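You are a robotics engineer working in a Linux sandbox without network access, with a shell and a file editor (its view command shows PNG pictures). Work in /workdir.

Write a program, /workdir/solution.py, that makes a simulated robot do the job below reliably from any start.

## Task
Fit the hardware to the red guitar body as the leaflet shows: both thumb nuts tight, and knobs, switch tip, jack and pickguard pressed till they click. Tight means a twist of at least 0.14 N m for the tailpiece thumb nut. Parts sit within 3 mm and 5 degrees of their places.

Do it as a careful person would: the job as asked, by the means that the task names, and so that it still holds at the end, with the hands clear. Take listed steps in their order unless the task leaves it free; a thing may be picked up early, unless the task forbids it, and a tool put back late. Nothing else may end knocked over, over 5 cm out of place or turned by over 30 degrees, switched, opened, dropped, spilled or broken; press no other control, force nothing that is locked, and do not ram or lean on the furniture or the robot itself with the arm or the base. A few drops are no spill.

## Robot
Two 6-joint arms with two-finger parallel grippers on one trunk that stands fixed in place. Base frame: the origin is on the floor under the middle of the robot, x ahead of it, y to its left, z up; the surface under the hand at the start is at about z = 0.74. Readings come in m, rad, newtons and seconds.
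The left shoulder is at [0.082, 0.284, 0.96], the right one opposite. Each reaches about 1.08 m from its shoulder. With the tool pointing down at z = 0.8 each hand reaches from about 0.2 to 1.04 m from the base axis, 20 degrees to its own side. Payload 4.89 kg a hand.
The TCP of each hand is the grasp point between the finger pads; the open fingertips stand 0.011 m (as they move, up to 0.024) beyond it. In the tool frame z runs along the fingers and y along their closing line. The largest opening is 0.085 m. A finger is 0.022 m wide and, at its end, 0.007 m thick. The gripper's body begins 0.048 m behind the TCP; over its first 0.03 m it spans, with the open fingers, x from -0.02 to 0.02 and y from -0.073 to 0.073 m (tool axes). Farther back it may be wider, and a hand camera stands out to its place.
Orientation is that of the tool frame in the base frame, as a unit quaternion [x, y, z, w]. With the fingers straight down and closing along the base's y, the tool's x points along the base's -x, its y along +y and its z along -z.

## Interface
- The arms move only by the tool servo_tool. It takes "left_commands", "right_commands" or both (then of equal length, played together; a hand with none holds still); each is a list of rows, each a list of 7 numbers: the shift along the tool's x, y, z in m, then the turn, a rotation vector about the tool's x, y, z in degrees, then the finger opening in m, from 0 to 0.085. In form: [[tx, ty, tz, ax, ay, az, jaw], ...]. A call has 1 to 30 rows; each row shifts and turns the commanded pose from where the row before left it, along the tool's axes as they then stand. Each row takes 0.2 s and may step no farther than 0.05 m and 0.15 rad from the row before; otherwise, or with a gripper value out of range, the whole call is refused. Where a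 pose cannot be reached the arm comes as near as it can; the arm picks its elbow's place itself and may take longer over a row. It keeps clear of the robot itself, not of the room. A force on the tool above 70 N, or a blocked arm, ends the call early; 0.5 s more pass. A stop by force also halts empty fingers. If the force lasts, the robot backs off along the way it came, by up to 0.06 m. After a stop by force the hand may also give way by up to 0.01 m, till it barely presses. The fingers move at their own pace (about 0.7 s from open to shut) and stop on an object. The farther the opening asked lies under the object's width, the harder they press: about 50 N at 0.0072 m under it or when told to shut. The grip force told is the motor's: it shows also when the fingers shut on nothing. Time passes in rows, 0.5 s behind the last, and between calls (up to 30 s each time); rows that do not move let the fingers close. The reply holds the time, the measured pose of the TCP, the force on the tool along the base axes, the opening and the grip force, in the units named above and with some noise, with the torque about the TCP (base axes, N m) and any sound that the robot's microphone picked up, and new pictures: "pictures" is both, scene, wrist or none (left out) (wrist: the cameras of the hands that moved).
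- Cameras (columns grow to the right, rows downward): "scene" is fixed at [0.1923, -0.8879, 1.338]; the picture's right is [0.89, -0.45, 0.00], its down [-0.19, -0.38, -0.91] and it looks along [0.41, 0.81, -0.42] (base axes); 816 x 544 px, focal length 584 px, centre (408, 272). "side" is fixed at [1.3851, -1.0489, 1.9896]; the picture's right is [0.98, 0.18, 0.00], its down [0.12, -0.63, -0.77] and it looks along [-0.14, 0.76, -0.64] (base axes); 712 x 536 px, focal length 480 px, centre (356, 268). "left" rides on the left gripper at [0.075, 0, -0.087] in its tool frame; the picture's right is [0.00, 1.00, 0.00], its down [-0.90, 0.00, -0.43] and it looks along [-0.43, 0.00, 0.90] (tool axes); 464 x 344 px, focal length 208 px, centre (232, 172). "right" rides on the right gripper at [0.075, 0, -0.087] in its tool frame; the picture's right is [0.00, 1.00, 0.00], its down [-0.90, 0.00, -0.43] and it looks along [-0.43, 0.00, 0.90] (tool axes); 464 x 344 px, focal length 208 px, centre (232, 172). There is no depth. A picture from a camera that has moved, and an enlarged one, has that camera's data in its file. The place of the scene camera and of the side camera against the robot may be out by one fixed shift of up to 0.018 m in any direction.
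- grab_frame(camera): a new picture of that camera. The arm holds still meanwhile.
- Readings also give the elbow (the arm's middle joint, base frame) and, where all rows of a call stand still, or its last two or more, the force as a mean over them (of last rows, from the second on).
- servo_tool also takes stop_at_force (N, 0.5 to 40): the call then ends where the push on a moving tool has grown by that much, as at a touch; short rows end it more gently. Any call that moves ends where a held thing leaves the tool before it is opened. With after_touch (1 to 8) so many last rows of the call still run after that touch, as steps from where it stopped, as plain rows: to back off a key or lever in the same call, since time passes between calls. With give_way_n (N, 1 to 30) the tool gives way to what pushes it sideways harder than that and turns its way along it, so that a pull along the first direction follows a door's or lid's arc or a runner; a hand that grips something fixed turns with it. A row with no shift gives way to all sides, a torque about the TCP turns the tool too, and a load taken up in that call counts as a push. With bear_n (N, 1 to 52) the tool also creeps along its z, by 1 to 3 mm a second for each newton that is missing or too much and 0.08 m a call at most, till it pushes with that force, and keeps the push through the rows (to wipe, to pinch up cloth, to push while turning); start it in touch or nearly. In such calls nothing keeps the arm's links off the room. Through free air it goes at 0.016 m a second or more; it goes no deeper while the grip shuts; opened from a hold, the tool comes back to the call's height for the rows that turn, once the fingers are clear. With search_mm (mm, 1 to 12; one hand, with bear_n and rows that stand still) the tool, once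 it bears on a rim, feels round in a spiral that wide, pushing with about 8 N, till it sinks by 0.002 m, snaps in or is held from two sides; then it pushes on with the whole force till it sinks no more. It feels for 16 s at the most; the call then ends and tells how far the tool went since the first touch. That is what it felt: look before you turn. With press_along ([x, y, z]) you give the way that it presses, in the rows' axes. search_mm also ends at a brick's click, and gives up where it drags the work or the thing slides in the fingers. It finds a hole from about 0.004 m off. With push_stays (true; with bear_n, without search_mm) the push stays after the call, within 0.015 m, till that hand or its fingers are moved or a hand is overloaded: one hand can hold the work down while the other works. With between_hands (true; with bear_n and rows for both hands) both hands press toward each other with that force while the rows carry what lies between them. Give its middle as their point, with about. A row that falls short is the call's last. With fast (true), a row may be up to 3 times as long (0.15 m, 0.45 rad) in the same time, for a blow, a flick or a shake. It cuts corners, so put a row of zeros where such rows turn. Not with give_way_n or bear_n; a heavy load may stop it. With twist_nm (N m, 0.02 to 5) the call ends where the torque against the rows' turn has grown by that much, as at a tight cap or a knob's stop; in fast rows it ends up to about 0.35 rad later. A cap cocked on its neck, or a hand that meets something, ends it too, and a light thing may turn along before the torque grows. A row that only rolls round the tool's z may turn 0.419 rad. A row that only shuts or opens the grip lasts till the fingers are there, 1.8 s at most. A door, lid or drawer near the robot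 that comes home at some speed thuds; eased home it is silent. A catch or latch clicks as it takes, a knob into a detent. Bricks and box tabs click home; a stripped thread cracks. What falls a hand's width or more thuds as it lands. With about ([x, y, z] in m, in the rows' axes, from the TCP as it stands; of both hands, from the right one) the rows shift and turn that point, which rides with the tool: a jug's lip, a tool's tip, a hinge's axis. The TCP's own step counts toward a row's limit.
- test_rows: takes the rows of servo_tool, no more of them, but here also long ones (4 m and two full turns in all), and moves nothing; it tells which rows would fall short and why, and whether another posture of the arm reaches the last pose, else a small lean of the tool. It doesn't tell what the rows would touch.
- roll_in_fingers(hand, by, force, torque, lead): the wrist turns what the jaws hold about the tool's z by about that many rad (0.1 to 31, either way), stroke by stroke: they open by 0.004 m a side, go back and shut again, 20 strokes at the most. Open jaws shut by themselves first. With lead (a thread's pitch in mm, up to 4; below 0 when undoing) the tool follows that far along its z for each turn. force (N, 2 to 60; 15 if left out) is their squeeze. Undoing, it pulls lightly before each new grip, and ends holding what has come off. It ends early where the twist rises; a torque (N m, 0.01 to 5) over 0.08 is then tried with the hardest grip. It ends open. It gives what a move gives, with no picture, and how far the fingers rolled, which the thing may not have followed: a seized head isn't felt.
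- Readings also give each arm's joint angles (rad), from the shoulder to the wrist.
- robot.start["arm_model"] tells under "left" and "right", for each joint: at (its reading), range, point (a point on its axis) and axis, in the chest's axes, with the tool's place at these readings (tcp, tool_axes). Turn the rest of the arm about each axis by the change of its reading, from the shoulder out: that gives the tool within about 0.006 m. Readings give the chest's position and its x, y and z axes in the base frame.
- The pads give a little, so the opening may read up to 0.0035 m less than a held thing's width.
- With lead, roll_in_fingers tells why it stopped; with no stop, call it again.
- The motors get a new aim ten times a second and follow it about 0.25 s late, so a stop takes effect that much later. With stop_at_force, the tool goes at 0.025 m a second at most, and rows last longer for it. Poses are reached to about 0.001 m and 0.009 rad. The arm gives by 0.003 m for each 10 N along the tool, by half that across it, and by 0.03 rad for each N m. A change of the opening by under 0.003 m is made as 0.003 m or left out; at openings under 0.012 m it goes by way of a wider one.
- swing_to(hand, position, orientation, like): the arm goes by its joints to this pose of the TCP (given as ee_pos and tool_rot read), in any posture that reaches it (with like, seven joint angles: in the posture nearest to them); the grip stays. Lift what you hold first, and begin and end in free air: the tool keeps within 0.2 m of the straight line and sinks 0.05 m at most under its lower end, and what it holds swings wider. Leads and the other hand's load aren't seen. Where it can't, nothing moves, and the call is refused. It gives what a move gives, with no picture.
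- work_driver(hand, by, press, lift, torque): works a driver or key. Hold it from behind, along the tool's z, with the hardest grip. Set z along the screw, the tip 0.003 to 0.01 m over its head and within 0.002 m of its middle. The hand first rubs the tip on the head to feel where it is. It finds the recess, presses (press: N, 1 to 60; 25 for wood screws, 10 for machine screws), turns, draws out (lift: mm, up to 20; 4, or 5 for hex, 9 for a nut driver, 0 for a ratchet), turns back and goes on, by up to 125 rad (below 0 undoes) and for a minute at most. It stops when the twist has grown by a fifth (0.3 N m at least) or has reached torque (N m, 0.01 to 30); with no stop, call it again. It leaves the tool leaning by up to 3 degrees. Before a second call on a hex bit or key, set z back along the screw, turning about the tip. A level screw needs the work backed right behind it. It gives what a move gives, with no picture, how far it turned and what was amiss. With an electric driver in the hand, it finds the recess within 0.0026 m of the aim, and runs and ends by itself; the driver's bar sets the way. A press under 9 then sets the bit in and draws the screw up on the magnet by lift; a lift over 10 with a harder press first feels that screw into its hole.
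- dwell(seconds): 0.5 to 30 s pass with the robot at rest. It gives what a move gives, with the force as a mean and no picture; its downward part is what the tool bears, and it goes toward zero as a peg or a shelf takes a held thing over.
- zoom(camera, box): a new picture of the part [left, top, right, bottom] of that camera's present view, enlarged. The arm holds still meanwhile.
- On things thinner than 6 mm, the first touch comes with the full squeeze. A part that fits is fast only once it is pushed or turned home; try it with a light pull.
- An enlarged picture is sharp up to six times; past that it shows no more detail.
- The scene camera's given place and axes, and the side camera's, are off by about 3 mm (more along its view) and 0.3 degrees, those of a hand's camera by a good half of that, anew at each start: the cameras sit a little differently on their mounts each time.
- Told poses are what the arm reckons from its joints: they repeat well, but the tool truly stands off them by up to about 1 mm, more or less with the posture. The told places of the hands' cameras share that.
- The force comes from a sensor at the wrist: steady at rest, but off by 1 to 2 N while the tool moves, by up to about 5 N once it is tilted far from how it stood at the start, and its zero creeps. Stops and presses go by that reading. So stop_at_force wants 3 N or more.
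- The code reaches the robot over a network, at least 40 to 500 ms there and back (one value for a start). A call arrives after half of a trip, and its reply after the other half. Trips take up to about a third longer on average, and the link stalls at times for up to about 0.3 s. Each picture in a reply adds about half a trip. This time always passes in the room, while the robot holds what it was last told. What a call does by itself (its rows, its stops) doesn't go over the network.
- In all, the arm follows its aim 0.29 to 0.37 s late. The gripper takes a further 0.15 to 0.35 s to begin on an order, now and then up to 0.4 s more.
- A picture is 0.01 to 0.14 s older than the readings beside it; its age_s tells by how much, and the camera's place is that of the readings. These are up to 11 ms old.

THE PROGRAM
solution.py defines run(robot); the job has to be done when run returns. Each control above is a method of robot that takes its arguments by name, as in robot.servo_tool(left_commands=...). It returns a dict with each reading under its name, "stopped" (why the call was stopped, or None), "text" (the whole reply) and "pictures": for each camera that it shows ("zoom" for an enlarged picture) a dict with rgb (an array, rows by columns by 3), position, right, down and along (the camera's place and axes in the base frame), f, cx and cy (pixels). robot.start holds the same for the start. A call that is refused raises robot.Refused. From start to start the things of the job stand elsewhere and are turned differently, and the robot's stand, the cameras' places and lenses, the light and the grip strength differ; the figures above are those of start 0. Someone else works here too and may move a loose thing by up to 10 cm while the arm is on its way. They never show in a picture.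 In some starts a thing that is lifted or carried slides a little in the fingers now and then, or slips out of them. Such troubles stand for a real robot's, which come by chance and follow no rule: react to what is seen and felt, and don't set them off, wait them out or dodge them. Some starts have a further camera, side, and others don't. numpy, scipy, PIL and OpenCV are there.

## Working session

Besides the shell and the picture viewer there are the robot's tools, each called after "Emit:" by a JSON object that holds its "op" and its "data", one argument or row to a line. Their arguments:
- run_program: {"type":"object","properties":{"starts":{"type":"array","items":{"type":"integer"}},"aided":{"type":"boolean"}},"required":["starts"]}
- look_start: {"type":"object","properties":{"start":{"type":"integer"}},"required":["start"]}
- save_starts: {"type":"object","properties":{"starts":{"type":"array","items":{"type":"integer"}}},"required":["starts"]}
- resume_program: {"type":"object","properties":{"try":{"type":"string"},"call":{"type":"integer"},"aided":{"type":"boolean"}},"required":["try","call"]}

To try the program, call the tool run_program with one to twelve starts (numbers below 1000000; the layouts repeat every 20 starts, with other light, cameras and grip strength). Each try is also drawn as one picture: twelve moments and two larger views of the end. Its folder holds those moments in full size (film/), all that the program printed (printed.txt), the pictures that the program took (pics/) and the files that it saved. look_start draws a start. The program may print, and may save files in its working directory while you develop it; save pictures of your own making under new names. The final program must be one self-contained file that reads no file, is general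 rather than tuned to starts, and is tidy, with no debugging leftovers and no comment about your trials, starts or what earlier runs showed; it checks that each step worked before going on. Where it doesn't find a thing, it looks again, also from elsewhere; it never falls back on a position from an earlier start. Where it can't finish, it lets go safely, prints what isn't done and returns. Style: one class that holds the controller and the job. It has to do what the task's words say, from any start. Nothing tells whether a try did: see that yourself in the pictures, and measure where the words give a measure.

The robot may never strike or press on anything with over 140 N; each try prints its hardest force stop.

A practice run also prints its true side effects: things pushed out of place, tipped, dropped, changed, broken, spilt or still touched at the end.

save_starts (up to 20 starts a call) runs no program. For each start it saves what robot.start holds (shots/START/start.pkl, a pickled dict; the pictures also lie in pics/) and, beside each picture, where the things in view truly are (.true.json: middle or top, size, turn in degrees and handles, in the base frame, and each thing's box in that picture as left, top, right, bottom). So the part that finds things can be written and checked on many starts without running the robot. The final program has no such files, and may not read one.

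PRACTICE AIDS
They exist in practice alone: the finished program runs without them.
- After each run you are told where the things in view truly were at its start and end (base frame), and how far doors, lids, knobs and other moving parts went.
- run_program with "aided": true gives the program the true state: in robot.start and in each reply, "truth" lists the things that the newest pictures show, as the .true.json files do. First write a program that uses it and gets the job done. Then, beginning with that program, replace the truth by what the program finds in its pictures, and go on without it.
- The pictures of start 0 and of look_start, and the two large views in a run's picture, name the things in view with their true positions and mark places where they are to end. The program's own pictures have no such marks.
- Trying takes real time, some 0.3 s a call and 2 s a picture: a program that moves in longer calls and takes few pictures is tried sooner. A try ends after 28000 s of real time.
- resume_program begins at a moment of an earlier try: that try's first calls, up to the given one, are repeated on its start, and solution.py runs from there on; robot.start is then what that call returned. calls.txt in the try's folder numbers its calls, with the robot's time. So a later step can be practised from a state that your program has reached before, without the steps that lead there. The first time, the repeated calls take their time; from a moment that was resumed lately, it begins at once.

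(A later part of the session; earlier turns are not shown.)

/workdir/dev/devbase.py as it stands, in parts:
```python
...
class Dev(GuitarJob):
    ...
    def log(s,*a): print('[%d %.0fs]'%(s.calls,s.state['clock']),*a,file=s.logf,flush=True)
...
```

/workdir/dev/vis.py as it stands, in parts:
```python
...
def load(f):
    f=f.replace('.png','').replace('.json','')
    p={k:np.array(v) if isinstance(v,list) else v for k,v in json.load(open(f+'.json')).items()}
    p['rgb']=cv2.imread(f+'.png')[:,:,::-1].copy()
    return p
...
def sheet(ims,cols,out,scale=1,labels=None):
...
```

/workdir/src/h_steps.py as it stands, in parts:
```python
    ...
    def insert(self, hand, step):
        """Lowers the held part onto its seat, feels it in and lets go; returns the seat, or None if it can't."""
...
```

```bash
cd /workdir && grep -v "head pan" runs/011_start101/log.txt | cut -c1-330 | sed -n 1,400p | grep -v -E "^\[[0-9]+ [0-9]+s\]    (over|felt)|  body " | cut -c1-260
```

```text
[3 12s] calibrate left True [-1.3  0.8 -5.3] [-0.1 -0.1  0.1]
[7 15s] calibrate right True [ 1.1 -0.5  1.8] [-0.   0.1 -0. ]
[8 15s] body [735.1   0.5 786.1] [  0.1   0.2 -90. ] 0.82 bench [0.7 0.2 0.9] [ 0.  -0.  -0.1] stand [942.   -1.1 739.6] [  0.1   0.2 -93.4] 0.88
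[37 37s] SURVEY left 68s cream pickup [771. 316. 762.] t1 0.68/0.42; black pickup [923. 267. 751.] t1 0.68/0.37; tailpiece [570. 371. 754.] t6 0.64/0.38; thumb nut [574. 318. 753.] t4 0.65/0.35; thumb nut [547. 127. 751.] t146 0.59/0.27; bridge [548.  -9. 752.
[66 89s] SURVEY right 35s pickguard [ 619. -418.  754.] t20 0.89/0.87; control plate [ 831. -326.  764.] t2 0.67/0.76; jack [ 721. -311.  762.] t1 0.77/0.47; switch tip [ 584. -145.  755.] t91 0.89/0.38; knob [ 964. -266.  748.] t6 0.72/0.45; bridge [549.  -7.
[73 134s] inspect black pickup [923.2 266.2 752.1] tilt 0.3 share 0.71 rating 0.41 gap -0.3 | truth d [-0.8 -0.8  0.1] tilt 0
[73 134s] plan seat left cost 2.1 lean 0 grip lean 0 width 34.3 spread 48.0 in hand [-0.   0.  25.3] [  -0. -180.   -0.] t 0
[88 162s]   held 0.77  [-0.1 -0.2  0.2] [-0.9  0.1 -0.2] w 34.0 last 0.78
[96 173s]   held 0.75  [-0.1 -0.   0.2] [ 0.1 -0.1  0. ] w 34.0 last 0.78
[100 181s]     over [ 0.3 -0.8 17.7] F [ 0.2  0.1 -2.1] w 34.0
[101 186s]     felt [-0.  -0.3  0.4] F [ 0.4 -0.4  0.6] w 34.0
[109 198s] EXAM black pickup ok share 0.75 aside 0.4 above -0.5 lean 0.5  | truth d [-1.3  0.1  0.2] tilt 0
[115 207s] inspect cream pickup [771.5 315.8 761.8] tilt 0.5 share 0.73 rating 0.43 gap 0.3 | truth d [-0.5 -1.2  0.8] tilt 0
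[115 207s] plan seat left cost 1.9 lean 0 grip lean 0 width 34.3 spread 48.0 in hand [ 0.   0.  25.3] [-180.   -0.   -0.] t 0
[130 236s]   held 0.78  [-0.6  0.  -0.2] [ 0.3  0.1 -0.3] w 34.0 last 0.75
[138 248s]   held 0.77  [ 0.1 -0.1  0.1] [ 0.4 -0.4  0. ] w 34.0 last 0.75
[142 256s]     over [ 0.5 -0.  17.1] F [-0.4 -0.2 -1.5] w 34.0
[143 262s]     felt [0.1 0.4 0.6] F [-0.7 -0.3  0.8] w 34.0
[151 273s] EXAM cream pickup ok share 0.71 aside 0.1 above 0.1 lean 1.1  | truth d [-1.  -0.5  0.4] tilt 0
[158 289s] inspect bridge [548.1  -7.2 754. ] tilt 18.7 share 0.79 rating 0.49 gap 0.5 | truth d [-0.9 -0.2  0. ] tilt 19
[158 289s] plan seat right cost 2.8 lean 19 grip lean 0 width 13.0 spread 27.0 in hand [ 0.   0.  18.4] [  -0. -180.   -0.] t 0
[173 318s]   held 0.72 SLID [-1.3 -0.  -0.3] [-0.4  1.3  0. ] w 12.9 last 0.79
[181 330s]   held 0.84 SLID [-0.1 -0.  -0.5] [ 0.5 -1.5  0.1] w 12.9 last 0.79
[189 340s]   held 0.84  [ 0.  -0.  -0.1] [ 0.2  0.  -0. ] w 12.9 last 0.79
[193 348s]     over [-0.   0.4 12.7] F [ 0.  0. -1.] w 12.9
[194 352s]     felt [-0.1 -0.2  0.6] F [0.1 0.6 1.1] w 12.9
[202 364s] EXAM bridge ok share 0.80 aside 0.1 above 0.1 lean 0.9  | truth d [-0.1 -0.9  1.1] tilt 0
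[209 378s] inspect tailpiece [570.4 370.9 754.7] tilt 1.0 share 0.61 rating 0.29 gap -0.8 | truth d [-0.6 -1.1  0.7] tilt 0
[209 378s] plan seat left cost 1.1 lean 1 grip lean 0 width 17.6 spread 32.0 in hand [-0.   0.  18.5] [  -0. -180.   -0.] t 0
[224 405s]   held 0.71  [-0.1  0.1  0.2] [ 0.3 -0.2 -0.5] w 18.1 last 0.81
[232 416s]   held 0.80 SLID [-0.3 -0.2  0.4] [-0.3 -0.9 -0. ] w 18.1 last 0.81
[240 426s]   held 0.79  [-0.1  0.   0.1] [-0.1 -0.2  0. ] w 18.1 last 0.81
[244 434s]     over [ 0.1 -0.2 21.2] F [ 0.1 -0.7 -1.2] w 18.1
[245 440s]     felt [-0.2  0.1 -1.2] F [0.  0.  1.3] w 18.1
[253 451s] EXAM tailpiece ok share 0.63 aside 0.8 above -0.2 lean 0.3  | truth d [-0.5 -0.1  1.1] tilt 0
[259 460s] inspect thumb nut [574.4 317.9 754.5] tilt 0.5 share 0.59 rating 0.29 gap -0.1 | truth d [-0.6 -1.1  0.5] tilt 0
[259 460s] plan seat left cost 1.0 lean 1 grip lean 0 width 21.0 spread 35.0 in hand [-0.  -0.  19.4] [ 23.5 178.5   0. ] t 0
[274 488s]   held 0.93  [-0.1 -0.  -0.1] [-0.1 -0.3 -0. ] w 20.7 last 0.76
[282 498s]   held 0.92  [-0.  0.  0.] [ 0.1 -0.2 -0. ] w 20.7 last 0.76
[286 506s]     over [ 0.  -0.8  9.7] F [ 0.2 -0.7 -0.5] w 20.7
[287 508s]     felt [0.3 0.2 5.4] F [ 0.5 -0.1  0.4] w 20.7
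[288 560s]   > roll_in_fingers fingers rolled: 12.008 | strokes: 6
[288 560s]     rolled [-0.1 -0.   4.5] F [ 0.3 -0.6 -0.4] w 31.4
[289 603s]   > roll_in_fingers fingers rolled: 12.008 | strokes: 5
[289 603s]     rolled [-1.2  0.1  2.2] F [ 0.2 -0.7 -0.5] w 31.4
[290 655s]   > roll_in_fingers fingers rolled: 12.008 | strokes: 5
[290 655s]     rolled [-0.9  0.1  0.7] F [ 0.4 -0.7  0. ] w 31.1
[291 679s]   > roll_in_fingers fingers rolled: 1.222 | strokes: 3 | stopped: the twist at the wrist rose to the torque asked for
[291 679s]     rolled [-0.3  0.5  1. ] F [ 0.3 -0.5 -0.7] w 29.6
[299 690s] EXAM thumb nut ok share 0.60 aside 0.3 above -1.2 lean 1.7  | truth d [-1.1 -0.4  0.3] tilt 0
[305 698s] inspect thumb nut [545.5 127.5 750.2] tilt 147.1 share 0.73 rating 0.42 gap 0.3 | truth d [-1.5 -0.5  0.2] tilt 32
[305 698s] plan seat left cost 3.2 lean 33 grip lean 180 width 21.0 spread 35.0 in hand [ 0.   0.  21.4] [  0.   0. -30.] t 0
[320 727s]   held 0.82  [ 0.  -0.  -0.2] [-0.3 -0.8 -0. ] w 20.4 last 0.91
[328 738s]   held 0.93  [ 0. -0.  0.] [ 0.1 -0.  -0. ] w 20.4 last 0.91
[332 747s]     over [-0.2  0.2  9.9] F [ 0.4 -0.9 -1.3] w 20.4
[333 749s]     felt [-0.5  0.1  5.4] F [ 0.4 -0.5 -0.4] w 19.6
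[334 800s]   > roll_in_fingers fingers rolled: 12.008 | strokes: 6
[334 800s]     rolled [-0.1  0.2  4. ] F [ 0.5 -0.5 -0.6] w 29.2
[335 845s]   > roll_in_fingers fingers rolled: 12.008 | strokes: 5
[335 845s]     rolled [ 0.6 -0.1  2.2] F [ 0.9 -0.8 -1. ] w 29.2
[336 898s]   > roll_in_fingers fingers rolled: 12.008 | strokes: 5
[336 898s]     rolled [ 0.  -0.   0.7] F [ 0.4 -0.5 -0.8] w 29.2
[337 923s]   > roll_in_fingers fingers rolled: 1.763 | strokes: 3 | stopped: the twist at the wrist rose to the torque asked for
[337 923s]     rolled [-0.3 -0.   0.3] F [ 0.6 -0.3 -0.7] w 29.2
[345 934s] EXAM thumb nut ok share 0.55 aside 0.1 above -0.7 lean 1.8  | truth d [-0.5 -0.6  0.6] tilt 0
[352 948s] inspect jack [ 720.5 -310.5  762.5] tilt 1.3 share 0.75 rating 0.46 gap -0.2 | truth d [-0.5 -0.5  0.5] tilt 0
[352 948s] plan seat right cost 2.4 lean 2 grip lean 0 width 14.8 spread 29.0 in hand [ 0.   0.  31.8] [  -0. -180.   -0.] t 4
[367 980s]   held 0.81  [-0.6 -0.1 -0.3] [-0.3 -0.7 -0.1] w 15.9 last 0.80
[375 992s]   held 0.78  [0.  0.  0.1] [-0.3  0.2 -0.2] w 15.9 last 0.80
[379 1000s]     over [-0.1 -0.  20.9] F [ 0.   0.  -0.8] w 15.9
[380 1006s]     felt [ 0.5 -0.1  1.2] F [0.  0.2 0. ] w 15.9
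[381 1013s]   > servo_tool the right tool went since the first touch: [-0.0002, 0.0005, -0.0013] | heard: snap | stopped in row 5 (right hand): it sank and bears again, or is held from two sides
[381 1013s]     searched [ 0.3  0.6 -0.5] F [-3.6 -1.4  2.3] w 15.9
[389 1024s] EXAM jack ok share 0.81 aside 0.4 above -0.5 lean 0.5 clicked | truth d [-0.4 -0.9 -0.2] tilt 0
[395 1034s] inspect control plate [ 830.  -325.5  764.7] tilt 0.7 share 0.66 rating 0.35 gap 0.0 | truth d [-0.  -0.5  0.7] tilt 0
[395 1034s] plan seat right cost 5.1 lean 1 grip lean 0 width 29.2 spread 43.0 in hand [-0.  -0.  18.7] [-180.   -0.   -0.] t 1
[410 1065s]   held 0.67 SLID [-1.  -0.1  0.2] [ 0.  -0.4 -0.2] w 28.9 last 0.76
[418 1076s]   held 0.79  [ 0.4  0.  -0.6] [0.3 0.4 0. ] w 28.9 last 0.76
[422 1085s]     over [-0.1 -0.1 17.5] F [ 0.   0.1 -2.2] w 28.9
[423 1087s]     felt [ 0.   0.9 12. ] F [ 0.3  1.3 -0.4] w 28.9
[424 1090s]   > servo_tool the right tool went since the first touch: [0.0003, 0.0001, -0.0096] | stopped in row 5 (right hand): it sank and bears again, or is held from two sides
[424 1090s]     searched [0.4 1.1 2.6] F [ 0.5  0.3 -0.2] w 28.9
[432 1102s] EXAM control plate ok share 0.77 aside 0.2 above 0.5 lean 0.5  | truth d [-0.1 -0.1  1.2] tilt 0
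[438 1111s] inspect knob [ 766.7 -296.6  757.3] tilt 0.4 share 0.68 rating 0.40 gap 0.2 | truth d [-0.3 -0.6  0.3] tilt 0
[438 1111s] plan seat right cost 1.6 lean 0 grip lean 0 width 22.0 spread 36.0 in hand [ 0.   0.  18.7] [  -0. -180.   -0.] t 2
[453 1140s]   held 0.81  [-0.4 -0.1 -0. ] [-0.4  0.3  0. ] w 21.8 last 0.67
[461 1152s]   held 0.79  [0.1 0.  0. ] [-0.1  0.1 -0. ] w 21.8 last 0.67
[465 1160s]     over [-0.6 -0.6 15.4] F [ 0.3  0.3 -0.6] w 21.8
[466 1164s]     felt [-0.  -0.2  1.7] F [-0.2  0.4  0.3] w 21.8
[467 1172s]   > servo_tool the right tool went since the first touch: [0.0012, 0.0013, -0.0013] | heard: snap | stopped in row 5 (right hand): it sank and bears again, or is held from two sides
[467 1172s]     searched [1.3 1.4 0.5] F [-3.3 -1.5  0.4] w 21.8
[475 1183s] EXAM knob ok share 0.72 aside 0.3 above 0.4 lean 0.4 clicked | truth d [-0.5 -0.4  0.3] tilt 0
[481 1193s] inspect knob [ 963.4 -265.8  747.8] tilt 0.9 share 0.63 rating 0.34 gap -0.4 | truth d [ 0.4  0.2 -0.2] tilt 0
[481 1193s] plan seat right cost 3.7 lean 16 grip lean 15 width 22.0 spread 36.0 in hand [ 3.  -0.  18.5] [  63.5 -153.3   -8.4] t 1
[496 1222s]   held 0.87  [-0.6  0.  -0.2] [ 0.3  0.5 -0.1] w 21.8 last 0.74
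[504 1233s]   held 0.84  [ 0.1 -0.  -0.2] [ 0.1  0.1 -0. ] w 21.8 last 0.74
[508 1242s]     over [-0.3  0.1 15. ] F [ 0.2  0.1 -0.7] w 21.8
[509 1246s]     felt [-0.   0.4  2. ] F [0.3 0.3 0.5] w 21.8
[510 1254s]   > servo_tool the right tool went since the first touch: [0.0, -0.0011, -0.0026] | heard: snap | stopped in row 5 (right hand): it sank and bears again, or is held from two sides
[510 1254s]     searched [-0.  -0.4 -1. ] F [-0.2  0.3 -1.4] w 21.8
[518 1266s] EXAM knob ok share 0.68 aside 0.4 above 0.5 lean 0.5 clicked | truth d [-0.6 -0.7  0.5] tilt 0
[546 1283s] SURVEY right 19s pickguard [ 619. -418.  754.] t19 0.87/0.81; switch tip [ 585. -143.  756.] t84 0.85/0.36; knob [ 869. -421.  750.] t8 0.63/0.23 | plugs 7 | missing []
[552 1313s] inspect knob [ 870.  -421.6  748. ] tilt 1.8 share 0.58 rating 0.05 gap -7.9 | truth d [-0.  -0.6  0. ] tilt 0
[552 1313s] TROUBLE the knob is not where it was expected
[580 1331s] SURVEY right 19s pickguard [ 619. -418.  754.] t20 0.87/0.94; switch tip [ 585. -143.  755.] t85 0.90/0.39; knob [ 869. -422.  749.] t10 0.63/0.23 | plugs 7 | missing []
[586 1360s] inspect knob [ 869.9 -421.6  748.1] tilt 0.8 share 0.67 rating 0.14 gap -8.6 | truth d [-0.1 -0.6  0.1] tilt 0
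[586 1360s] plan seat right cost 2.7 lean 1 grip lean 0 width 22.0 spread 36.0 in hand [ 3.   0.  20.7] [ 90.  155.9   0. ] t 0
[601 1389s]   held 0.77 SLID [-1.5 -0.1 -0.4] [-0.6  0.4  0. ] w 20.4 last 0.64
[609 1402s]   held 0.81  [-0.  0.  0.] [-0.2 -0.2 -0. ] w 20.4 last 0.64
[613 1410s]     over [-0.4 -0.8 15.3] F [ 0.2  0.4 -0.5] w 20.4
[614 1414s]     felt [-0.2 -0.3  2.3] F [-0.1 -0.3  0.6] w 20.4
[615 1422s]   > servo_tool the right tool went since the first touch: [0.0004, 0.0013, -0.0019] | heard: snap | stopped in row 5 (right hand): it sank and bears again, or is held from two sides
[615 1422s]     searched [0.4 1.2 0.3] F [-1.4 -0.2  0.5] w 20.4
[623 1433s] EXAM knob ok share 0.71 aside 0.5 above 0.1 lean 0.3 clicked | truth d [ 0.3 -0.8  0.4] tilt 0
[629 1441s] inspect switch tip [ 584.3 -143.1  754.5] tilt 90.3 share 0.80 rating 0.48 gap -0.4 | truth d [-0.7 -0.1 -0.5] tilt 90
[629 1441s] plan seat right cost 9.6 lean 45 grip lean 45 width 11.8 spread 26.0 in hand [ 6.  -0.  21.9] [ 35.2 131.2  14.6] t 0
[644 1470s]   held 0.65  [ 0.1 -0.1  0.1] [ 0.2 -0.   0.2] w 11.1 last 0.74
[652 1482s]   held 0.57  [-0.  -0.1  0. ] [0.2 0.1 0.2] w 11.1 last 0.74
[656 1491s]     over [ 0.4 -0.6 12.2] F [-0.3 -1.4 -0.2] w 11.1
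[657 1494s]     felt [-0.6  0.3  3.7] F [ 0.3 -1.2 -0.6] w 11.1
[658 1498s]   > servo_tool the right tool went since the first touch: [0.0011, -0.0006, -0.0047] | heard: snap | stopped in row 5 (right hand): it sank and bears again, or is held from two sides
[658 1498s]     searched [ 0.6 -0.3 -1.7] F [-1.3 -1.9  2. ] w 11.1
[666 1511s] EXAM switch tip ok share 0.57 aside 0.4 above 0.2 lean 2.9 clicked | truth d [-0.8 -0.5 -0.2] tilt 3
[672 1519s] inspect pickguard [ 619.  -417.9  753.2] tilt 19.7 share 0.89 rating 0.58 gap -0.0 | truth d [-0.  -0.9  0.2] tilt 20
[672 1519s] plan seat right cost 7.7 lean 14 grip lean 16 width 48.3 spread 62.0 in hand [22.4 -0.8 31.4] [ -0.9 164.9   7.2] t 2
[687 1550s]   held 0.89  [ 0.2  0.1 -0.2] [ 0.3 -0.   0.9] w 48.5 last 0.93
[693 1560s]   held 0.88  [-0. -0.  0.] [ 0.3  0.1 -0. ] w 48.5 last 0.93
[697 1570s] set down [ 615.8 -326.5  759.7] tilt 0 lean 16
[703 1578s] inspect pickguard [ 615.7 -326.6  759.9] tilt 0.5 share 0.83 rating 0.55 gap -0.6 | truth d [ 0.7 -0.6  0.9] tilt 0
[703 1578s] plan seat right cost 3.0 lean 0 grip lean 0 width 43.7 spread 58.0 in hand [20.   2.4 20.4] [-180.   -0.   -0.] t 3
[718 1611s]   held 0.86 SLID [ 1.   0.4 -0.4] [-0.6 -0.  -1.6] w 43.3 last 0.89
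[726 1625s]   held 0.87  [ 0.1 -0.1 -0.2] [ 0.1 -0.1 -0. ] w 43.3 last 0.89
[730 1633s]     over [-0.2 -0.2 10. ] F [ 0.  -0.5 -1. ] w 43.3
[731 1636s]     felt [0.4 0.5 2.2] F [-0.2  0.2  1.1] w 43.3
[732 1650s]   > servo_tool the right tool went since the first touch: [0.0011, 0.0027, -0.0005] | stopped in row 5 (right hand): it sank and bears again, or is held from two sides
[732 1650s]     searched [1.4 3.1 1.3] F [-2.3 -0.6  4.8] w 42.5
[740 1662s] EXAM pickguard ok share 0.85 aside 0.2 above 1.0 lean 0.7  | truth d [-0.5  1.  -0. ] tilt 0
[746 1675s]     touch [0.6 0.7 0.4] F [ 0.4 -0.4  0.6] w 0.0
[747 1678s]   > servo_tool heard: snap
[747 1678s]     pressed [ 0.3  0.5 -1.4] F [-13.4  -6.   51.9] w 0.0
[754 1692s]     touch [ 0.2  0.6 -0.8] F [-0.1  0.   0.7] w 0.0
[755 1695s]     pressed [ 0.1  0.7 -1.3] F [-14.2  -7.4  52.4] w 0.0
[762 1704s] EXAM pickguard ok share 0.85 aside 0.2 above -0.1 lean 0.3 clicked | truth d [-0.4  0.1  0. ] tilt 0
```

```bash
cd /workdir && cat > dev/lg.sh <<'E'
#!/bin/bash
# lg.sh run from to
grep -v "head pan" runs/$1/log.txt | awk -v a=$2 -v b=$3 '{n=substr($1,2)+0; if ($1 !~ /^\[/ || (n>=a && n<=b)) print}' | sed -e 's/stopped in row [0-9]* (\(left\|right\) hand): //' -e 's/servo_tool //' -e 's/tool went since the first touch//' | cut -c1-${4:-230}
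E
chmod +x dev/lg.sh; dev/lg.sh 011_start106 285 320; echo; dev/lg.sh 011_start106 430 556; grep -c "head pan" runs/011*/log.txt
```

```text
[288 591s] EXAM thumb nut ok share 0.74 aside 0.2 above 0.0 lean 0.8  | truth d [-0.4 -0.4  0.4] tilt 0
[294 598s] inspect thumb nut [728.1 210.4 754.7] tilt 0.5 share 0.66 rating 0.36 gap 0.3 | truth d [-0.9 -0.6  0.7] tilt 0
[294 598s] plan seat left cost 1.5 lean 0 grip lean 0 width 21.0 spread 35.0 in hand [-0.  -0.  19.4] [ 23.5 178.5   0. ] t 0
[297 602s] last look 0.04 F [-0.2 -0.5  1.1] w 46.8
[297 602s] TROUBLE the thumb nut is no longer where it was
[303 607s] inspect thumb nut [717.  222.4 760.4] tilt 117.1 share 0.04 rating -0.17 gap 0.4 | truth d [-59.  -25.6   6.4] tilt 0
[303 607s] TROUBLE the thumb nut is not where it was expected
  File "solution.py", line 1845, in run
    try: j.work()
         ~~~~~~^^
  File "solution.py", line 1776, in work
    self.carry_out(step)
    ~~~~~~~~~~~~~~^^^^^^
  File "solution.py", line 1766, in carry_out
    raise LookupError(f"the {step.kind.name} could not be fitted")
LookupError: the knob could not be fitted


[442 959s]   held 0.77  [-0.2 -0.1 -0.1] [ 0.3 -0.1 -0.5] w 28.8 last 0.82
[449 969s]   body 0.74 [-0.8  1.2  0.6] [0.  0.  0.1]
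[450 969s]   held 0.79  [ 0.2  0.  -0. ] [ 0.1  0.1 -0. ] w 28.8 last 0.82
[454 976s]     over [ 0.6 -0.2 17. ] F [ 0.4 -0.2 -1.6] w 28.8
[455 978s]     felt [ 0.7 -0.4 13.9] F [0.8 0.2 0.3] w 28.8
[456 983s]   > the right : [-0.0026, 0.0003, -0.0115] | it sank and bears again, or is held from two sides
[456 983s]     searched [-1.6  0.   2.6] F [ 0.4 -0.1  0.6] w 28.8
[464 993s] EXAM control plate ok share 0.75 aside 0.1 above 0.7 lean 0.6  | truth d [ 0.8 -0.9  1.6] tilt 0
[470 1001s] inspect knob [ 968.2 -332.6  748.4] tilt 0.3 share 0.70 rating 0.41 gap 0.6 | truth d [ 0.2 -0.6  0.4] tilt 0
[470 1001s] plan seat right cost 7.4 lean 15 grip lean 15 width 22.0 spread 36.0 in hand [-0. -0. 23.] [  83.3 -144.3  -11. ] t 2
[485 1027s]   held 0.79  [0.4 0.  0.4] [ 0.1  0.5 -0. ] w 21.6 last 0.75
[492 1038s]   body 0.68 [-1.5  1.1 -0.3] [-0.  -0.  -0.1]
[493 1038s]   held 0.83  [-0. -0. -0.] [ 0.  -0.2  0. ] w 21.6 last 0.75
[497 1044s]     over [ 0.1  0.8 15.2] F [ 0.9 -0.3  0.4] w 21.6
[498 1047s]     felt [ 0.5  0.9 11.4] F [ 0.6 -0.6  0.5] w 21.6
[499 1053s]   > the right : [-0.0009, -0.0024, -0.0184] | heard: snap | it sank and bears again, or is held from two sides
[499 1053s]     searched [-0.6 -1.6 -6.9] F [-0.1 -1.8  4.1] w 20.3
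[507 1066s] EXAM knob ok share 0.71 aside 0.1 above -0.0 lean 0.7 clicked | truth d [ 0.7 -1.   0.8] tilt 0
[514 1079s] inspect knob [643.8  64.5 798.6] tilt 1.0 share 0.65 rating 0.34 gap 3.7 | truth d [-1.2 -0.5 -0.4] tilt 0
[514 1079s] plan seat left cost 1.5 lean 1 grip lean 0 width 22.0 spread 36.0 in hand [-0.   0.  18.7] [ 46.6 173.9   0. ] t 1
[529 1103s]   held 0.82  [-0.4  0.  -0.4] [ 0.1 -0.2  0. ] w 20.3 last 0.66
[536 1111s]   body 0.33 [0. 0. 0.] [0. 0. 0.]
[536 1111s] TROUBLE the body is not where it was expected
[549 1128s]   body 0.32 [0. 0. 0.] [0. 0. 0.]
[549 1128s] TROUBLE the body is not where it was expected
[554 1134s] TROUBLE no place found to set the knob down
[555 1136s] TROUBLE no place found to set the knob down
[556 1137s] TROUBLE no place found to set the knob down
  File "solution.py", line 1845, in run
    try: j.work()
         ~~~~~~^^
  File "solution.py", line 1776, in work
    self.carry_out(step)
    ~~~~~~~~~~~~~~^^^^^^
  File "solution.py", line 1766, in carry_out
    raise LookupError(f"the {step.kind.name} could not be fitted")
LookupError: the knob could not be fitted

runs/011_start100/log.txt:0
runs/011_start101/log.txt:0
runs/011_start102/log.txt:7
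runs/011_start103/log.txt:0
runs/011_start104/log.txt:0
runs/011_start105/log.txt:0
runs/011_start106/log.txt:0
runs/011_start108/log.txt:165
runs/011_start109/log.txt:0
runs/011_start110/log.txt:0
runs/011_start111/log.txt:0
runs/011_start112/log.txt:597
```

View /workdir/runs/011_start106/film.png

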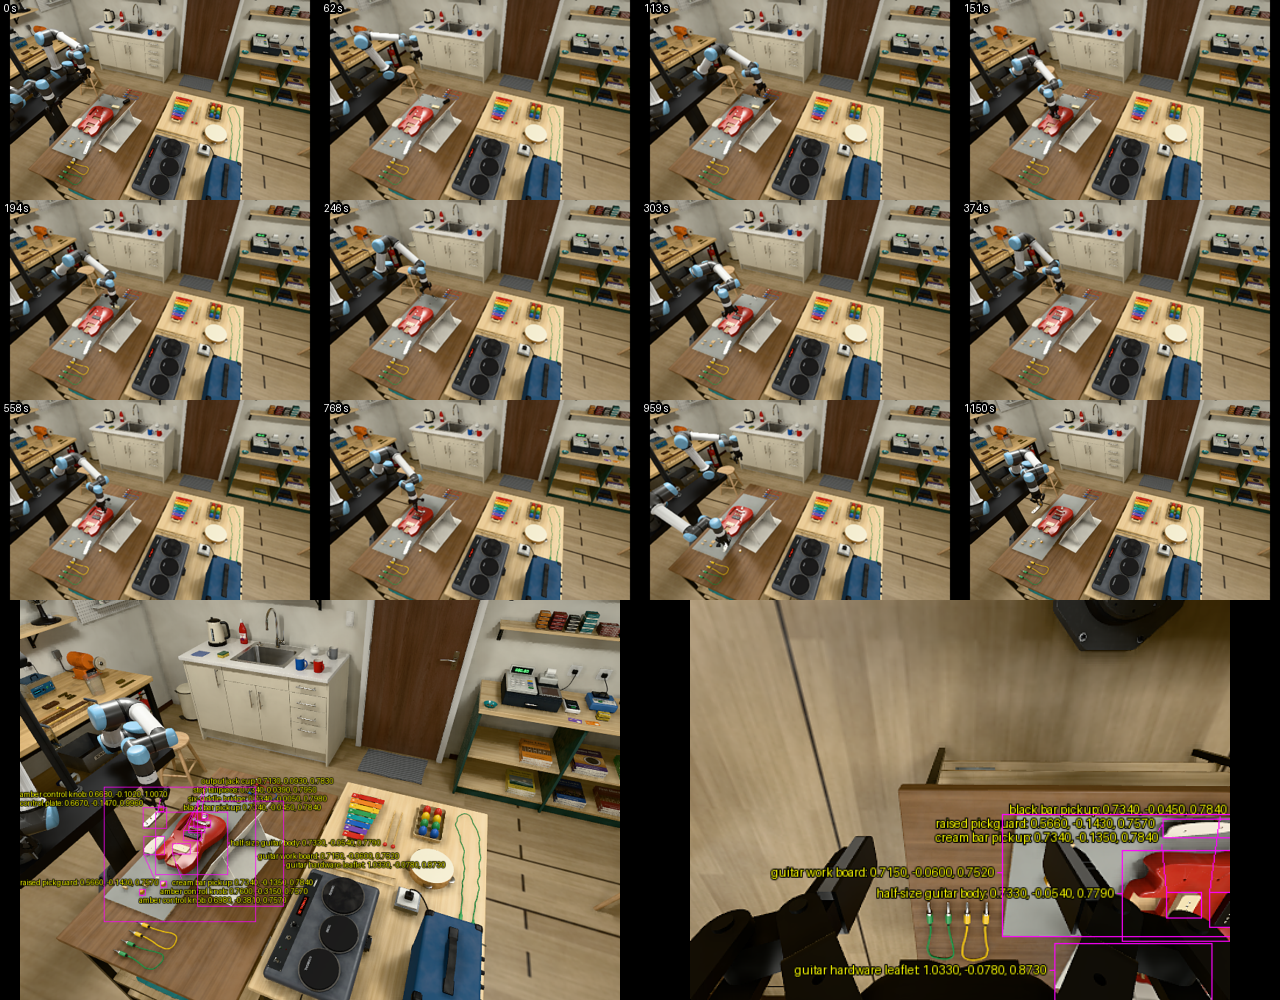

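```bash
cd /workdir && grep -A1 SURVEY runs/011_start106/log.txt | grep SURVEY | cut -c1-700; echo; grep -E "SURVEY|inspect" runs/011_start105/log.txt | sed -n '7,40p' | cut -c1-330; echo; dev/lg.sh 011_start108 150 224; grep SURVEY runs/011_start108/log.txt | cut -c1-600
```

```text
[37 29s] SURVEY left 70s cream pickup [820. 177. 761.] t0 0.72/0.52; bridge [559. 245. 756.] t5 0.78/0.51; black pickup [885. 301. 758.] t17 0.72/0.39; thumb nut [561. 312. 757.] t6 0.69/0.37; thumb nut [728. 211. 755.] t1 0.66/0.33; knob [645.  23. 798.] t78 0.65/0.28; tailpiece [717. 325. 754.] t6 0.58/0.21; knob [645.  69. 798.] t79 0.63/0.23 | plugs 4 | missing ['jack', 'control plate', 'knob', 'switch tip', 'pickguard']
[66 73s] SURVEY right 32s control plate [ 850. -348.  765.] t0 0.78/0.77; pickguard [ 566. -142.  758.] t32 0.73/0.55; jack [ 815. -480.  755.] t39 0.69/0.64; switch tip [ 714. -296.  756.] t90 0.89/0.42; knob [ 968. -333.  749.] t7 0.75/0.47 | plugs 7 | missing []
[331 617s] SURVEY left 12s knob [640.  68. 799.] t83 0.62/0.36; thumb nut [775. 248. 754.] t5 0.61/0.33 | plugs 7 | missing ['knob']

[241 410s] inspect thumb nut [714.1 238.7 755.7] tilt 0.3 share 0.64 rating 0.34 gap 0.9 | truth d [ 0.1 -0.3  1.7] tilt 0
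[309 654s] SURVEY left 9s switch tip [640. 275. 745.] t114 0.63/0.32; thumb nut [744.  54. 799.] t98 0.65/0.25 | plugs 7 | missing []
[315 671s] inspect thumb nut [744.1  47.1 798.9] tilt 77.2 share 0.20 rating -0.05 gap 0.4 | truth d [-131.9  -41.9   -7.1] tilt 0
[343 685s] SURVEY left 9s thumb nut [743. 120. 799.] t83 0.60/0.21; switch tip [641. 273. 745.] t107 0.57/0.22 | plugs 7 | missing []
[349 703s] inspect thumb nut [743.6 123.1 798. ] tilt 81.7 share 0.19 rating -0.07 gap -0.2 | truth d [-132.4   34.1   -8. ] tilt 0
[377 716s] SURVEY left 9s switch tip [641. 275. 747.] t108 0.66/0.37; thumb nut [922. -33. 797.] t78 0.55/0.33 | plugs 7 | missing []
[384 741s] inspect thumb nut [921.7 -23.3 799.3] tilt 116.3 share 0.15 rating -0.08 gap 0.8 | truth d [  45.7 -112.3   -6.7] tilt 0
[412 755s] SURVEY right 30s control plate [ 955. -276.  765.] t2 0.72/0.68; pickguard [ 687. -340.  759.] t3 0.82/0.62; jack [ 959. -370.  763.] t1 0.76/0.59; knob [ 860. -326.  757.] t2 0.62/0.36; knob [ 860. -266.  758.] t2 0.60/0.29; knob [ 788. -237.  758.] t2 0.59/0.28; thumb nut [ 736. -145.  797.] t97 0.49/0.22 | plugs 7 
[418 794s] inspect thumb nut [ 738.1 -144.4  797.2] tilt 82.5 share 0.21 rating -0.05 gap -1.0 | truth d [-137.9 -233.4   -8.8] tilt 0
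[446 807s] SURVEY right 33s control plate [ 955. -276.  765.] t1 0.79/0.93; jack [ 959. -370.  763.] t0 0.75/0.58; pickguard [ 687. -340.  759.] t4 0.77/0.45; knob [ 860. -266.  758.] t1 0.62/0.36; knob [ 788. -237.  758.] t2 0.61/0.33; knob [ 860. -326.  757.] t1 0.62/0.32; thumb nut [744.  20. 796.] t97 0.56/0.16 | plugs 7 | m
[453 852s] inspect thumb nut [747.7  21.1 795.2] tilt 111.9 share 0.23 rating -0.07 gap -3.4 | truth d [-128.3  -67.9  -10.8] tilt 0
[481 866s] SURVEY left 11s switch tip [641. 274. 745.] t109 0.69/0.35; thumb nut [741.  85. 799.] t77 0.68/0.18 | plugs 7 | missing []
[487 886s] inspect thumb nut [742.5  95.6 796.4] tilt 78.7 share 0.22 rating -0.06 gap -1.9 | truth d [-133.5    6.6   -9.6] tilt 0
[515 900s] SURVEY left 10s switch tip [641. 274. 745.] t106 0.66/0.32 | plugs 7 | missing ['thumb nut']
[544 929s] SURVEY right 29s pickguard [ 687. -340.  760.] t3 0.82/0.67; control plate [ 955. -276.  766.] t1 0.70/0.62; jack [ 959. -370.  764.] t1 0.75/0.50; knob [ 859. -326.  758.] t1 0.63/0.37; knob [ 859. -266.  759.] t4 0.59/0.29; knob [ 788. -237.  758.] t0 0.61/0.24 | plugs 7 | missing ['thumb nut']
[573 978s] SURVEY left 9s switch tip [641. 275. 748.] t3 0.58/0.34; thumb nut [743.  53. 799.] t82 0.69/0.17 | plugs 7 | missing []
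[579 995s] inspect thumb nut [742.7  53.1 796.2] tilt 77.5 share 0.21 rating -0.06 gap -2.2 | truth d [-133.3  -35.9   -9.8] tilt 0
[607 1010s] SURVEY left 10s switch tip [641. 275. 748.] t113 0.59/0.32 | plugs 7 | missing ['thumb nut']
[636 1039s] SURVEY right 26s control plate [ 955. -276.  766.] t1 0.73/0.73; pickguard [ 687. -340.  759.] t4 0.80/0.51; jack [ 960. -370.  763.] t1 0.73/0.47; knob [ 860. -266.  758.] t1 0.61/0.33; knob [ 860. -326.  757.] t1 0.62/0.32; knob [ 788. -237.  758.] t2 0.58/0.29 | plugs 7 | missing ['thumb nut']
[665 1084s] SURVEY left 10s switch tip [641. 277. 748.] t107 0.60/0.26 | plugs 7 | missing ['thumb nut']
[694 1114s] SURVEY right 29s control plate [ 954. -276.  766.] t1 0.76/0.77; pickguard [ 687. -340.  759.] t3 0.79/0.46; jack [ 959. -370.  764.] t1 0.73/0.47; knob [ 788. -237.  758.] t2 0.61/0.29; knob [ 860. -326.  757.] t1 0.59/0.29; knob [ 860. -266.  757.] t2 0.57/0.27 | plugs 7 | missing ['thumb nut']

[151 273s] EXAM cream pickup ok share 0.75 aside 0.3 above -0.1 lean 0.9  | truth d [-0.   0.6  0.2] tilt 0
[157 284s] inspect bridge [819.8 406.2 746.7] tilt 88.1 share 0.77 rating 0.33 gap 0.2 | truth d [-0.2  0.2  0.7] tilt 90
[157 284s] plan upright left cost 32.7 lean 15 grip lean 90 width 12.8 spread 17.0 in hand [19.3  0.1 32. ] [-15.7 119.3 119.3] t 0
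[172 311s]   held 0.76 SLID [-0.8  1.4  4.6] [ -1.7 -12.1  -1.9] w 9.1 last 0.87
[178 323s]   held 0.80 SLID [ 0.6 -0.  -4.4] [-1.6 13.2 -0.8] w 9.1 last 0.87
[184 333s]   held 0.77  [ 0.   0.  -0.1] [-0.   0.1  0.1] w 9.1 last 0.87
[187 341s] set down [816.  341.5 766.2] tilt 30 lean 56
[193 350s] inspect bridge [820.5 347.3 755.7] tilt 86.9 share 0.67 rating 0.25 gap -0.0 | truth d [-0.5  0.3  0.7] tilt 90
[193 350s] plan upright left cost 23.3 lean 45 grip lean 90 width 12.8 spread 27.0 in hand [-14.1   0.1  42.7] [-84.9  35.2  35.2] t 0
[208 379s]   held 0.75 SLID [-3.1  0.2  2.8] [ 0.8 -0.5 -0.7] w 13.2 last 0.86
[214 391s]   held 0.79  [ 0. -0.  0.] [ 0.2  0.  -0.2] w 13.2 last 0.86
[218 401s] set down [815.2 339.9 770.7] tilt 30 lean 61
[224 410s] inspect bridge [802.3 348.  755. ] tilt 144.9 share 0.72 rating 0.21 gap 1.1 | truth d [-0.7  1.  -0. ] tilt 146
[224 410s] TROUBLE no room for the fingers round the bridge
  File "solution.py", line 1845, in run
    try: j.work()
         ~~~~~~^^
  File "solution.py", line 1776, in work
    self.carry_out(step)
    ~~~~~~~~~~~~~~^^^^^^
  File "solution.py", line 1766, in carry_out
    raise LookupError(f"the {step.kind.name} could not be fitted")
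LookupError: the bridge could not be fitted

[37 38s] SURVEY left 69s cream pickup [783. 256. 761.] t1 0.78/0.60; black pickup [810. 335. 761.] t1 0.78/0.58; thumb nut [582. 164. 755.] t0 0.70/0.39; thumb nut [546. 238. 751.] t34 0.67/0.35; bridge [819. 407. 747.] t85 0.62/0.25; tailpiece [668. 391. 755.] t15 0.62/0.24 | plugs 4 | missing ['jack', 'control plate', 'knob', 'switch tip', 'pickguard']
[66 91s] SURVEY right 33s control plate [ 881. -309.  764.] t9 0.81/0.67; pickguard [ 566. -242.  754.] t22 0.81/0.72; jack [ 619. -418.  754.] t1 0.70/0.62; switch tip [ 649. -224.  756.] t87 0.77/0.48; knob [ 767. -303.  757.] t1 0.62/0.36; knob [ 759. -265.  757.] t1 0.61/0.30 | plugs 7 | missing ['knob']
```

```bash
cd /workdir && dev/lg.sh 011_start109 640 720 | grep -v "  body\|^ \|^Trace"; echo; dev/lg.sh 011_start112 420 790 | grep -v "  body\|^ \|^Trace" | awk '!/\[(5[7-9][0-9]|6[0-8][0-9]) /'
```

```text
[645 1321s] EXAM knob ok share 0.66 aside 0.8 above 0.3 lean 1.0 clicked | truth d [-0.1 -0.9  0.8] tilt 0
[651 1329s] inspect switch tip [587.2 -99.4 746.2] tilt 89.8 share 0.83 rating 0.50 gap -0.7 | truth d [ 0.2 -0.4  0.2] tilt 90
[651 1329s] plan seat right cost 10.0 lean 45 grip lean 45 width 11.8 spread 26.0 in hand [ 6.   0.  22.9] [  0. 135.   0.] t 0
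[666 1356s]   held 0.75 SLID [-3.3  0.   4.2] [-0.2 -0.5 -0.2] w 11.0 last 0.78
[674 1369s]   held 0.67  [ 0.2 -0.1 -0. ] [-0.   0.7 -0.1] w 11.0 last 0.78
[678 1376s]     over [ 0.2 -0.3 12.1] F [-5.2 -0.8  0.8] w 11.0
[679 1380s]     felt [-0.7  0.3  3.6] F [-5.3 -0.4  2.3] w 11.0
[680 1386s]   > the right : [-0.0008, -0.0008, -0.0126] | heard: snap | it sank and bears again, or is held from two sides
[680 1386s]     searched [-1.5 -0.7 -9.1] F [-6.5 -0.7  6.4] w 11.0
[688 1399s] EXAM switch tip NONE share 0.32 aside 0.6 above 1.5 lean 1.9 clicked | truth d [0.7 0.1 1.9] tilt 2
[688 1399s] TROUBLE the switch tip does not sit right
[717 1416s] SURVEY left 7s  | plugs 7 | missing ['switch tip']
LookupError: no switch tip was found


[420 961s]     over [ 0.6 -0.4 20.9] F [-0.4  0.3 -0.5] w 16.0
[421 964s]     felt [ 0.1 -0.3 15.7] F [0.4 0.9 0.8] w 16.0
[422 981s]     searched [-0.7  3.4 14.3] F [-3.  -1.2  7.4] w 16.0
[430 992s] EXAM jack ok share 0.76 aside 1.9 above 18.2 lean 0.2  | truth d [ 5.2 -0.3  2.7] tilt 0
[436 1004s]     touch [ 0.5 -0.  -2.1] F [0.4 0.1 2.6] w 0.0
[437 1006s]     pressed [ 0.8  0.1 -2.3] F [-5.9 -6.2 52. ] w 0.0
[444 1014s] EXAM jack ok share 0.78 aside 2.2 above 18.5 lean 0.2  | truth d [ 4.9 -0.5  3. ] tilt 0
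[450 1026s]     touch [-0.1  0.6 -2.2] F [-0.6 -0.1  3.7] w 0.0
[451 1029s]     pressed [ 0.4  0.6 -2.3] F [-9.  -7.3 50.3] w 0.0
[458 1037s] EXAM jack ok share 0.78 aside 2.2 above 18.3 lean 0.4  | truth d [ 5.1 -0.5  2.9] tilt 0
[464 1049s]     touch [-0.9 -0.3 -2.1] F [-1.  -1.   4.4] w 0.0
[465 1052s]     pressed [-0.1 -0.3 -2.2] F [-9.8 -7.1 51.4] w 0.0
[466 1054s] TROUBLE the jack does not sit right
[473 1068s] inspect jack [704.8 142.8 801.5] tilt 0.0 share 0.80 rating 0.44 gap 4.3 | truth d [-0.2  0.8  1.5] tilt 0
[473 1068s] plan seat left cost 2.3 lean 0 grip lean 0 width 14.8 spread 29.0 in hand [ 0.   0.  31.8] [  -0. -180.   -0.] t 1
[488 1093s]   held 0.84  [-0.2 -0.1  0.3] [ 0.1 -0.2 -0.1] w 16.0 last 0.88
[496 1101s]   held 0.81  [-0.1  0.   0.2] [-0.  -0.1  0.1] w 16.0 last 0.88
[500 1108s]     over [ 0.1  0.3 20.9] F [-0.2 -0.2  0.9] w 16.0
[501 1113s]     felt [-0.  -0.2  1. ] F [-0.2 -0.7  1.8] w 16.0
[502 1121s]     searched [ 0.3 -1.3 -0.8] F [-3.7  2.2  4.8] w 16.0
[510 1130s] EXAM jack ok share 0.84 aside 0.2 above 0.3 lean 0.3 clicked | truth d [-0.2  0.   0.2] tilt 0
[517 1144s] inspect control plate [ 910.6 -333.5  763.4] tilt 6.7 share 0.72 rating 0.37 gap 6.0 | truth d [ 4.6 -3.5  2.4] tilt 7
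[517 1144s] plan seat right cost 5.3 lean 7 grip lean 0 width 29.2 spread 43.0 in hand [-0.  -0.  18.7] [-180.   -0.   -0.] t 1
[520 1152s] last look 0.33 F [ 0.1 -0.2  0.5] w 55.2
[520 1152s] TROUBLE the control plate is no longer where it was
[526 1159s] inspect control plate [ 910.6 -333.5  763.4] tilt 6.7 share 0.72 rating 0.37 gap 6.0 | truth d [ 4.6 -3.5  2.4] tilt 7
[526 1159s] plan seat right cost 5.9 lean 7 grip lean 0 width 29.2 spread 43.0 in hand [-15.   -0.   18.7] [-180.   -0.   -0.] t 1
[541 1188s] last look 0.78 F [0.5 0.2 0.3] w 43.2
[541 1188s] TROUBLE the fingers missed the control plate
[547 1195s] inspect control plate [ 909.3 -335.1  763.6] tilt 7.0 share 0.71 rating 0.35 gap 6.1 | truth d [ 4.3 -3.1  2.6] tilt 7
[547 1195s] plan seat right cost 6.0 lean 7 grip lean 0 width 29.2 spread 43.0 in hand [15.   0.  18.7] [-180.   -0.   -0.] t 1
[550 1202s] last look 0.32 F [0.2 0.  0. ] w 55.2
[550 1202s] TROUBLE the control plate is no longer where it was
[556 1209s] inspect control plate [ 909.2 -335.1  763.8] tilt 6.8 share 0.72 rating 0.36 gap 6.3 | truth d [ 4.2 -3.1  2.8] tilt 7
[556 1209s] plan seat right cost 6.3 lean 7 grip lean 0 width 29.2 spread 43.0 in hand [ 0.   0.  18.7] [  -0. -180.   -0.] t 1
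[697 1478s] last look 0.47 F [ 0.1  0.  -0.8] w 42.8
[697 1478s] TROUBLE the fingers missed the control plate
[703 1488s] inspect control plate [ 912.9 -328.8  763.4] tilt 6.1 share 0.71 rating 0.35 gap 5.8 | truth d [ 4.9 -2.8  2.4] tilt 6
[703 1488s] plan seat right cost 6.5 lean 11 grip lean 15 width 29.2 spread 43.0 in hand [-0.  -0.  20.9] [178.5   0.  -23.5] t 1
[718 1515s]   held 0.32 SLID [-1.  -0.2  4.7] [ 0.5 -0.9 -1.3] w 29.2 last 0.81
[725 1528s] TROUBLE the body is not where it was expected
[739 1548s]   held 0.39 SLID [ 6.8 -1.   5.8] [-0.6 16.   0.2] w 29.2 last 0.81
[747 1559s]   held 0.44 SLID [-0.1 -0.1  0.3] [-0.7 -1.4  0.3] w 29.2 last 0.81
[755 1569s]   held 0.44  [-0.2 -0.   0.1] [-1.  -0.4  0.6] w 29.2 last 0.81
[759 1577s]     over [-0.4  0.1 16.7] F [-0.8  0.8 -1.7] w 29.2
[760 1582s]     felt [ 0.6 -0.   3. ] F [-0.7  0.6  0.2] w 28.8
[761 1599s]     searched [3.2 0.7 2.1] F [-1.8  2.   5.7] w 28.8
[769 1610s] EXAM control plate NONE share 0.26 aside 0.2 above 1.7 lean 6.9  | truth d [-1.   3.1 -8.8] tilt 1
[769 1610s] TROUBLE the control plate does not sit right
LookupError: the control plate could not be fitted
```

```bash
cd /workdir && grep calibrate runs/011*/log.txt | cut -c10-120; python3 - <<'E'
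import sys; sys.path.insert(0,'dev')
from vis import *
ims=[];lab=[]
for s in (112,101,110):
    fs=sorted(glob.glob(f'runs/011_start{s}/pics/*zoom*.png'))[:6]
    for f in fs[:2]+fs[3:5]: ims.append(load(f)['rgb']); lab.append(f'{s} '+f.split('/')[-1])
sheet(ims,4,'view/cal.png',0.75,lab)
E
```

```text
start100/log.txt:[3 12s] calibrate left True [ 1.  -2.4 -0.5] [0.1 0.  0.1]
start100/log.txt:[7 16s] calibrate right True [ 2.3  1.3 -1.6] [-0.  -0.1  0.1]
start101/log.txt:[3 12s] calibrate left True [-1.3  0.8 -5.3] [-0.1 -0.1  0.1]
start101/log.txt:[7 15s] calibrate right True [ 1.1 -0.5  1.8] [-0.   0.1 -0. ]
start102/log.txt:[3 11s] calibrate left True [ 1.8 -1.3 -0.9] [ 0.   0.  -0.1]
start102/log.txt:[7 14s] calibrate right True [-1.8  1.2  0.8] [-0.  -0.1  0.1]
start103/log.txt:[3 11s] calibrate left True [-1.1 -1.3 -0.9] [0.  0.1 0.1]
start103/log.txt:[7 15s] calibrate right True [ 0.  -0.5 -2.1] [0.  0.1 0.3]
start104/log.txt:[3 11s] calibrate left True [-2.5  0.4  1.5] [ 0.  -0.1 -0.1]
start104/log.txt:[7 14s] calibrate right True [-1.3 -0.8  1.9] [-0.  -0.1  0. ]
start105/log.txt:[3 11s] calibrate left True [ 1.  -0.7 -3.3] [-0.1 -0.   0.2]
start105/log.txt:[7 15s] calibrate right True [-0.4  1.8  1.5] [-0.  -0.   0.1]
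start106/log.txt:[3 12s] calibrate left True [ 0.3  1.7 -1.7] [0.1 0.  0.1]
start106/log.txt:[7 14s] calibrate right True [-0.6 -0.5 -1.1] [ 0.  -0.1 -0.1]
start108/log.txt:[3 12s] calibrate left True [-0.9 -0.8 -1.7] [-0.1 -0.1  0.1]
start108/log.txt:[7 16s] calibrate right True [ 2.2  1.5 -4.3] [-0.1 -0.1  0.1]
start109/log.txt:[3 12s] calibrate left True [-0.6 -0.8  2.8] [ 0.1 -0.  -0.1]
start109/log.txt:[7 15s] calibrate right True [ 1.2  0.4 -1.4] [-0.  -0.1 -0. ]
start110/log.txt:[3 12s] calibrate left True [1.3 1.2 3.3] [-0.1 -0.   0.1]
start110/log.txt:[7 15s] calibrate right True [-2.3 -0.7  3. ] [-0.1 -0.  -0. ]
start111/log.txt:[3 11s] calibrate left True [-0.9 -1.6  0.7] [-0.   0.   0.1]
start111/log.txt:[7 15s] calibrate right True [ 1.9 -0.4 -1.4] [ 0. -0. -0.]
start112/log.txt:[3 12s] calibrate left True [ 0.6 -2.2 -0.6] [ 0. -0.  0.]
start112/log.txt:[7 15s] calibrate right False [0. 0. 0.] [0. 0. 0.]
```

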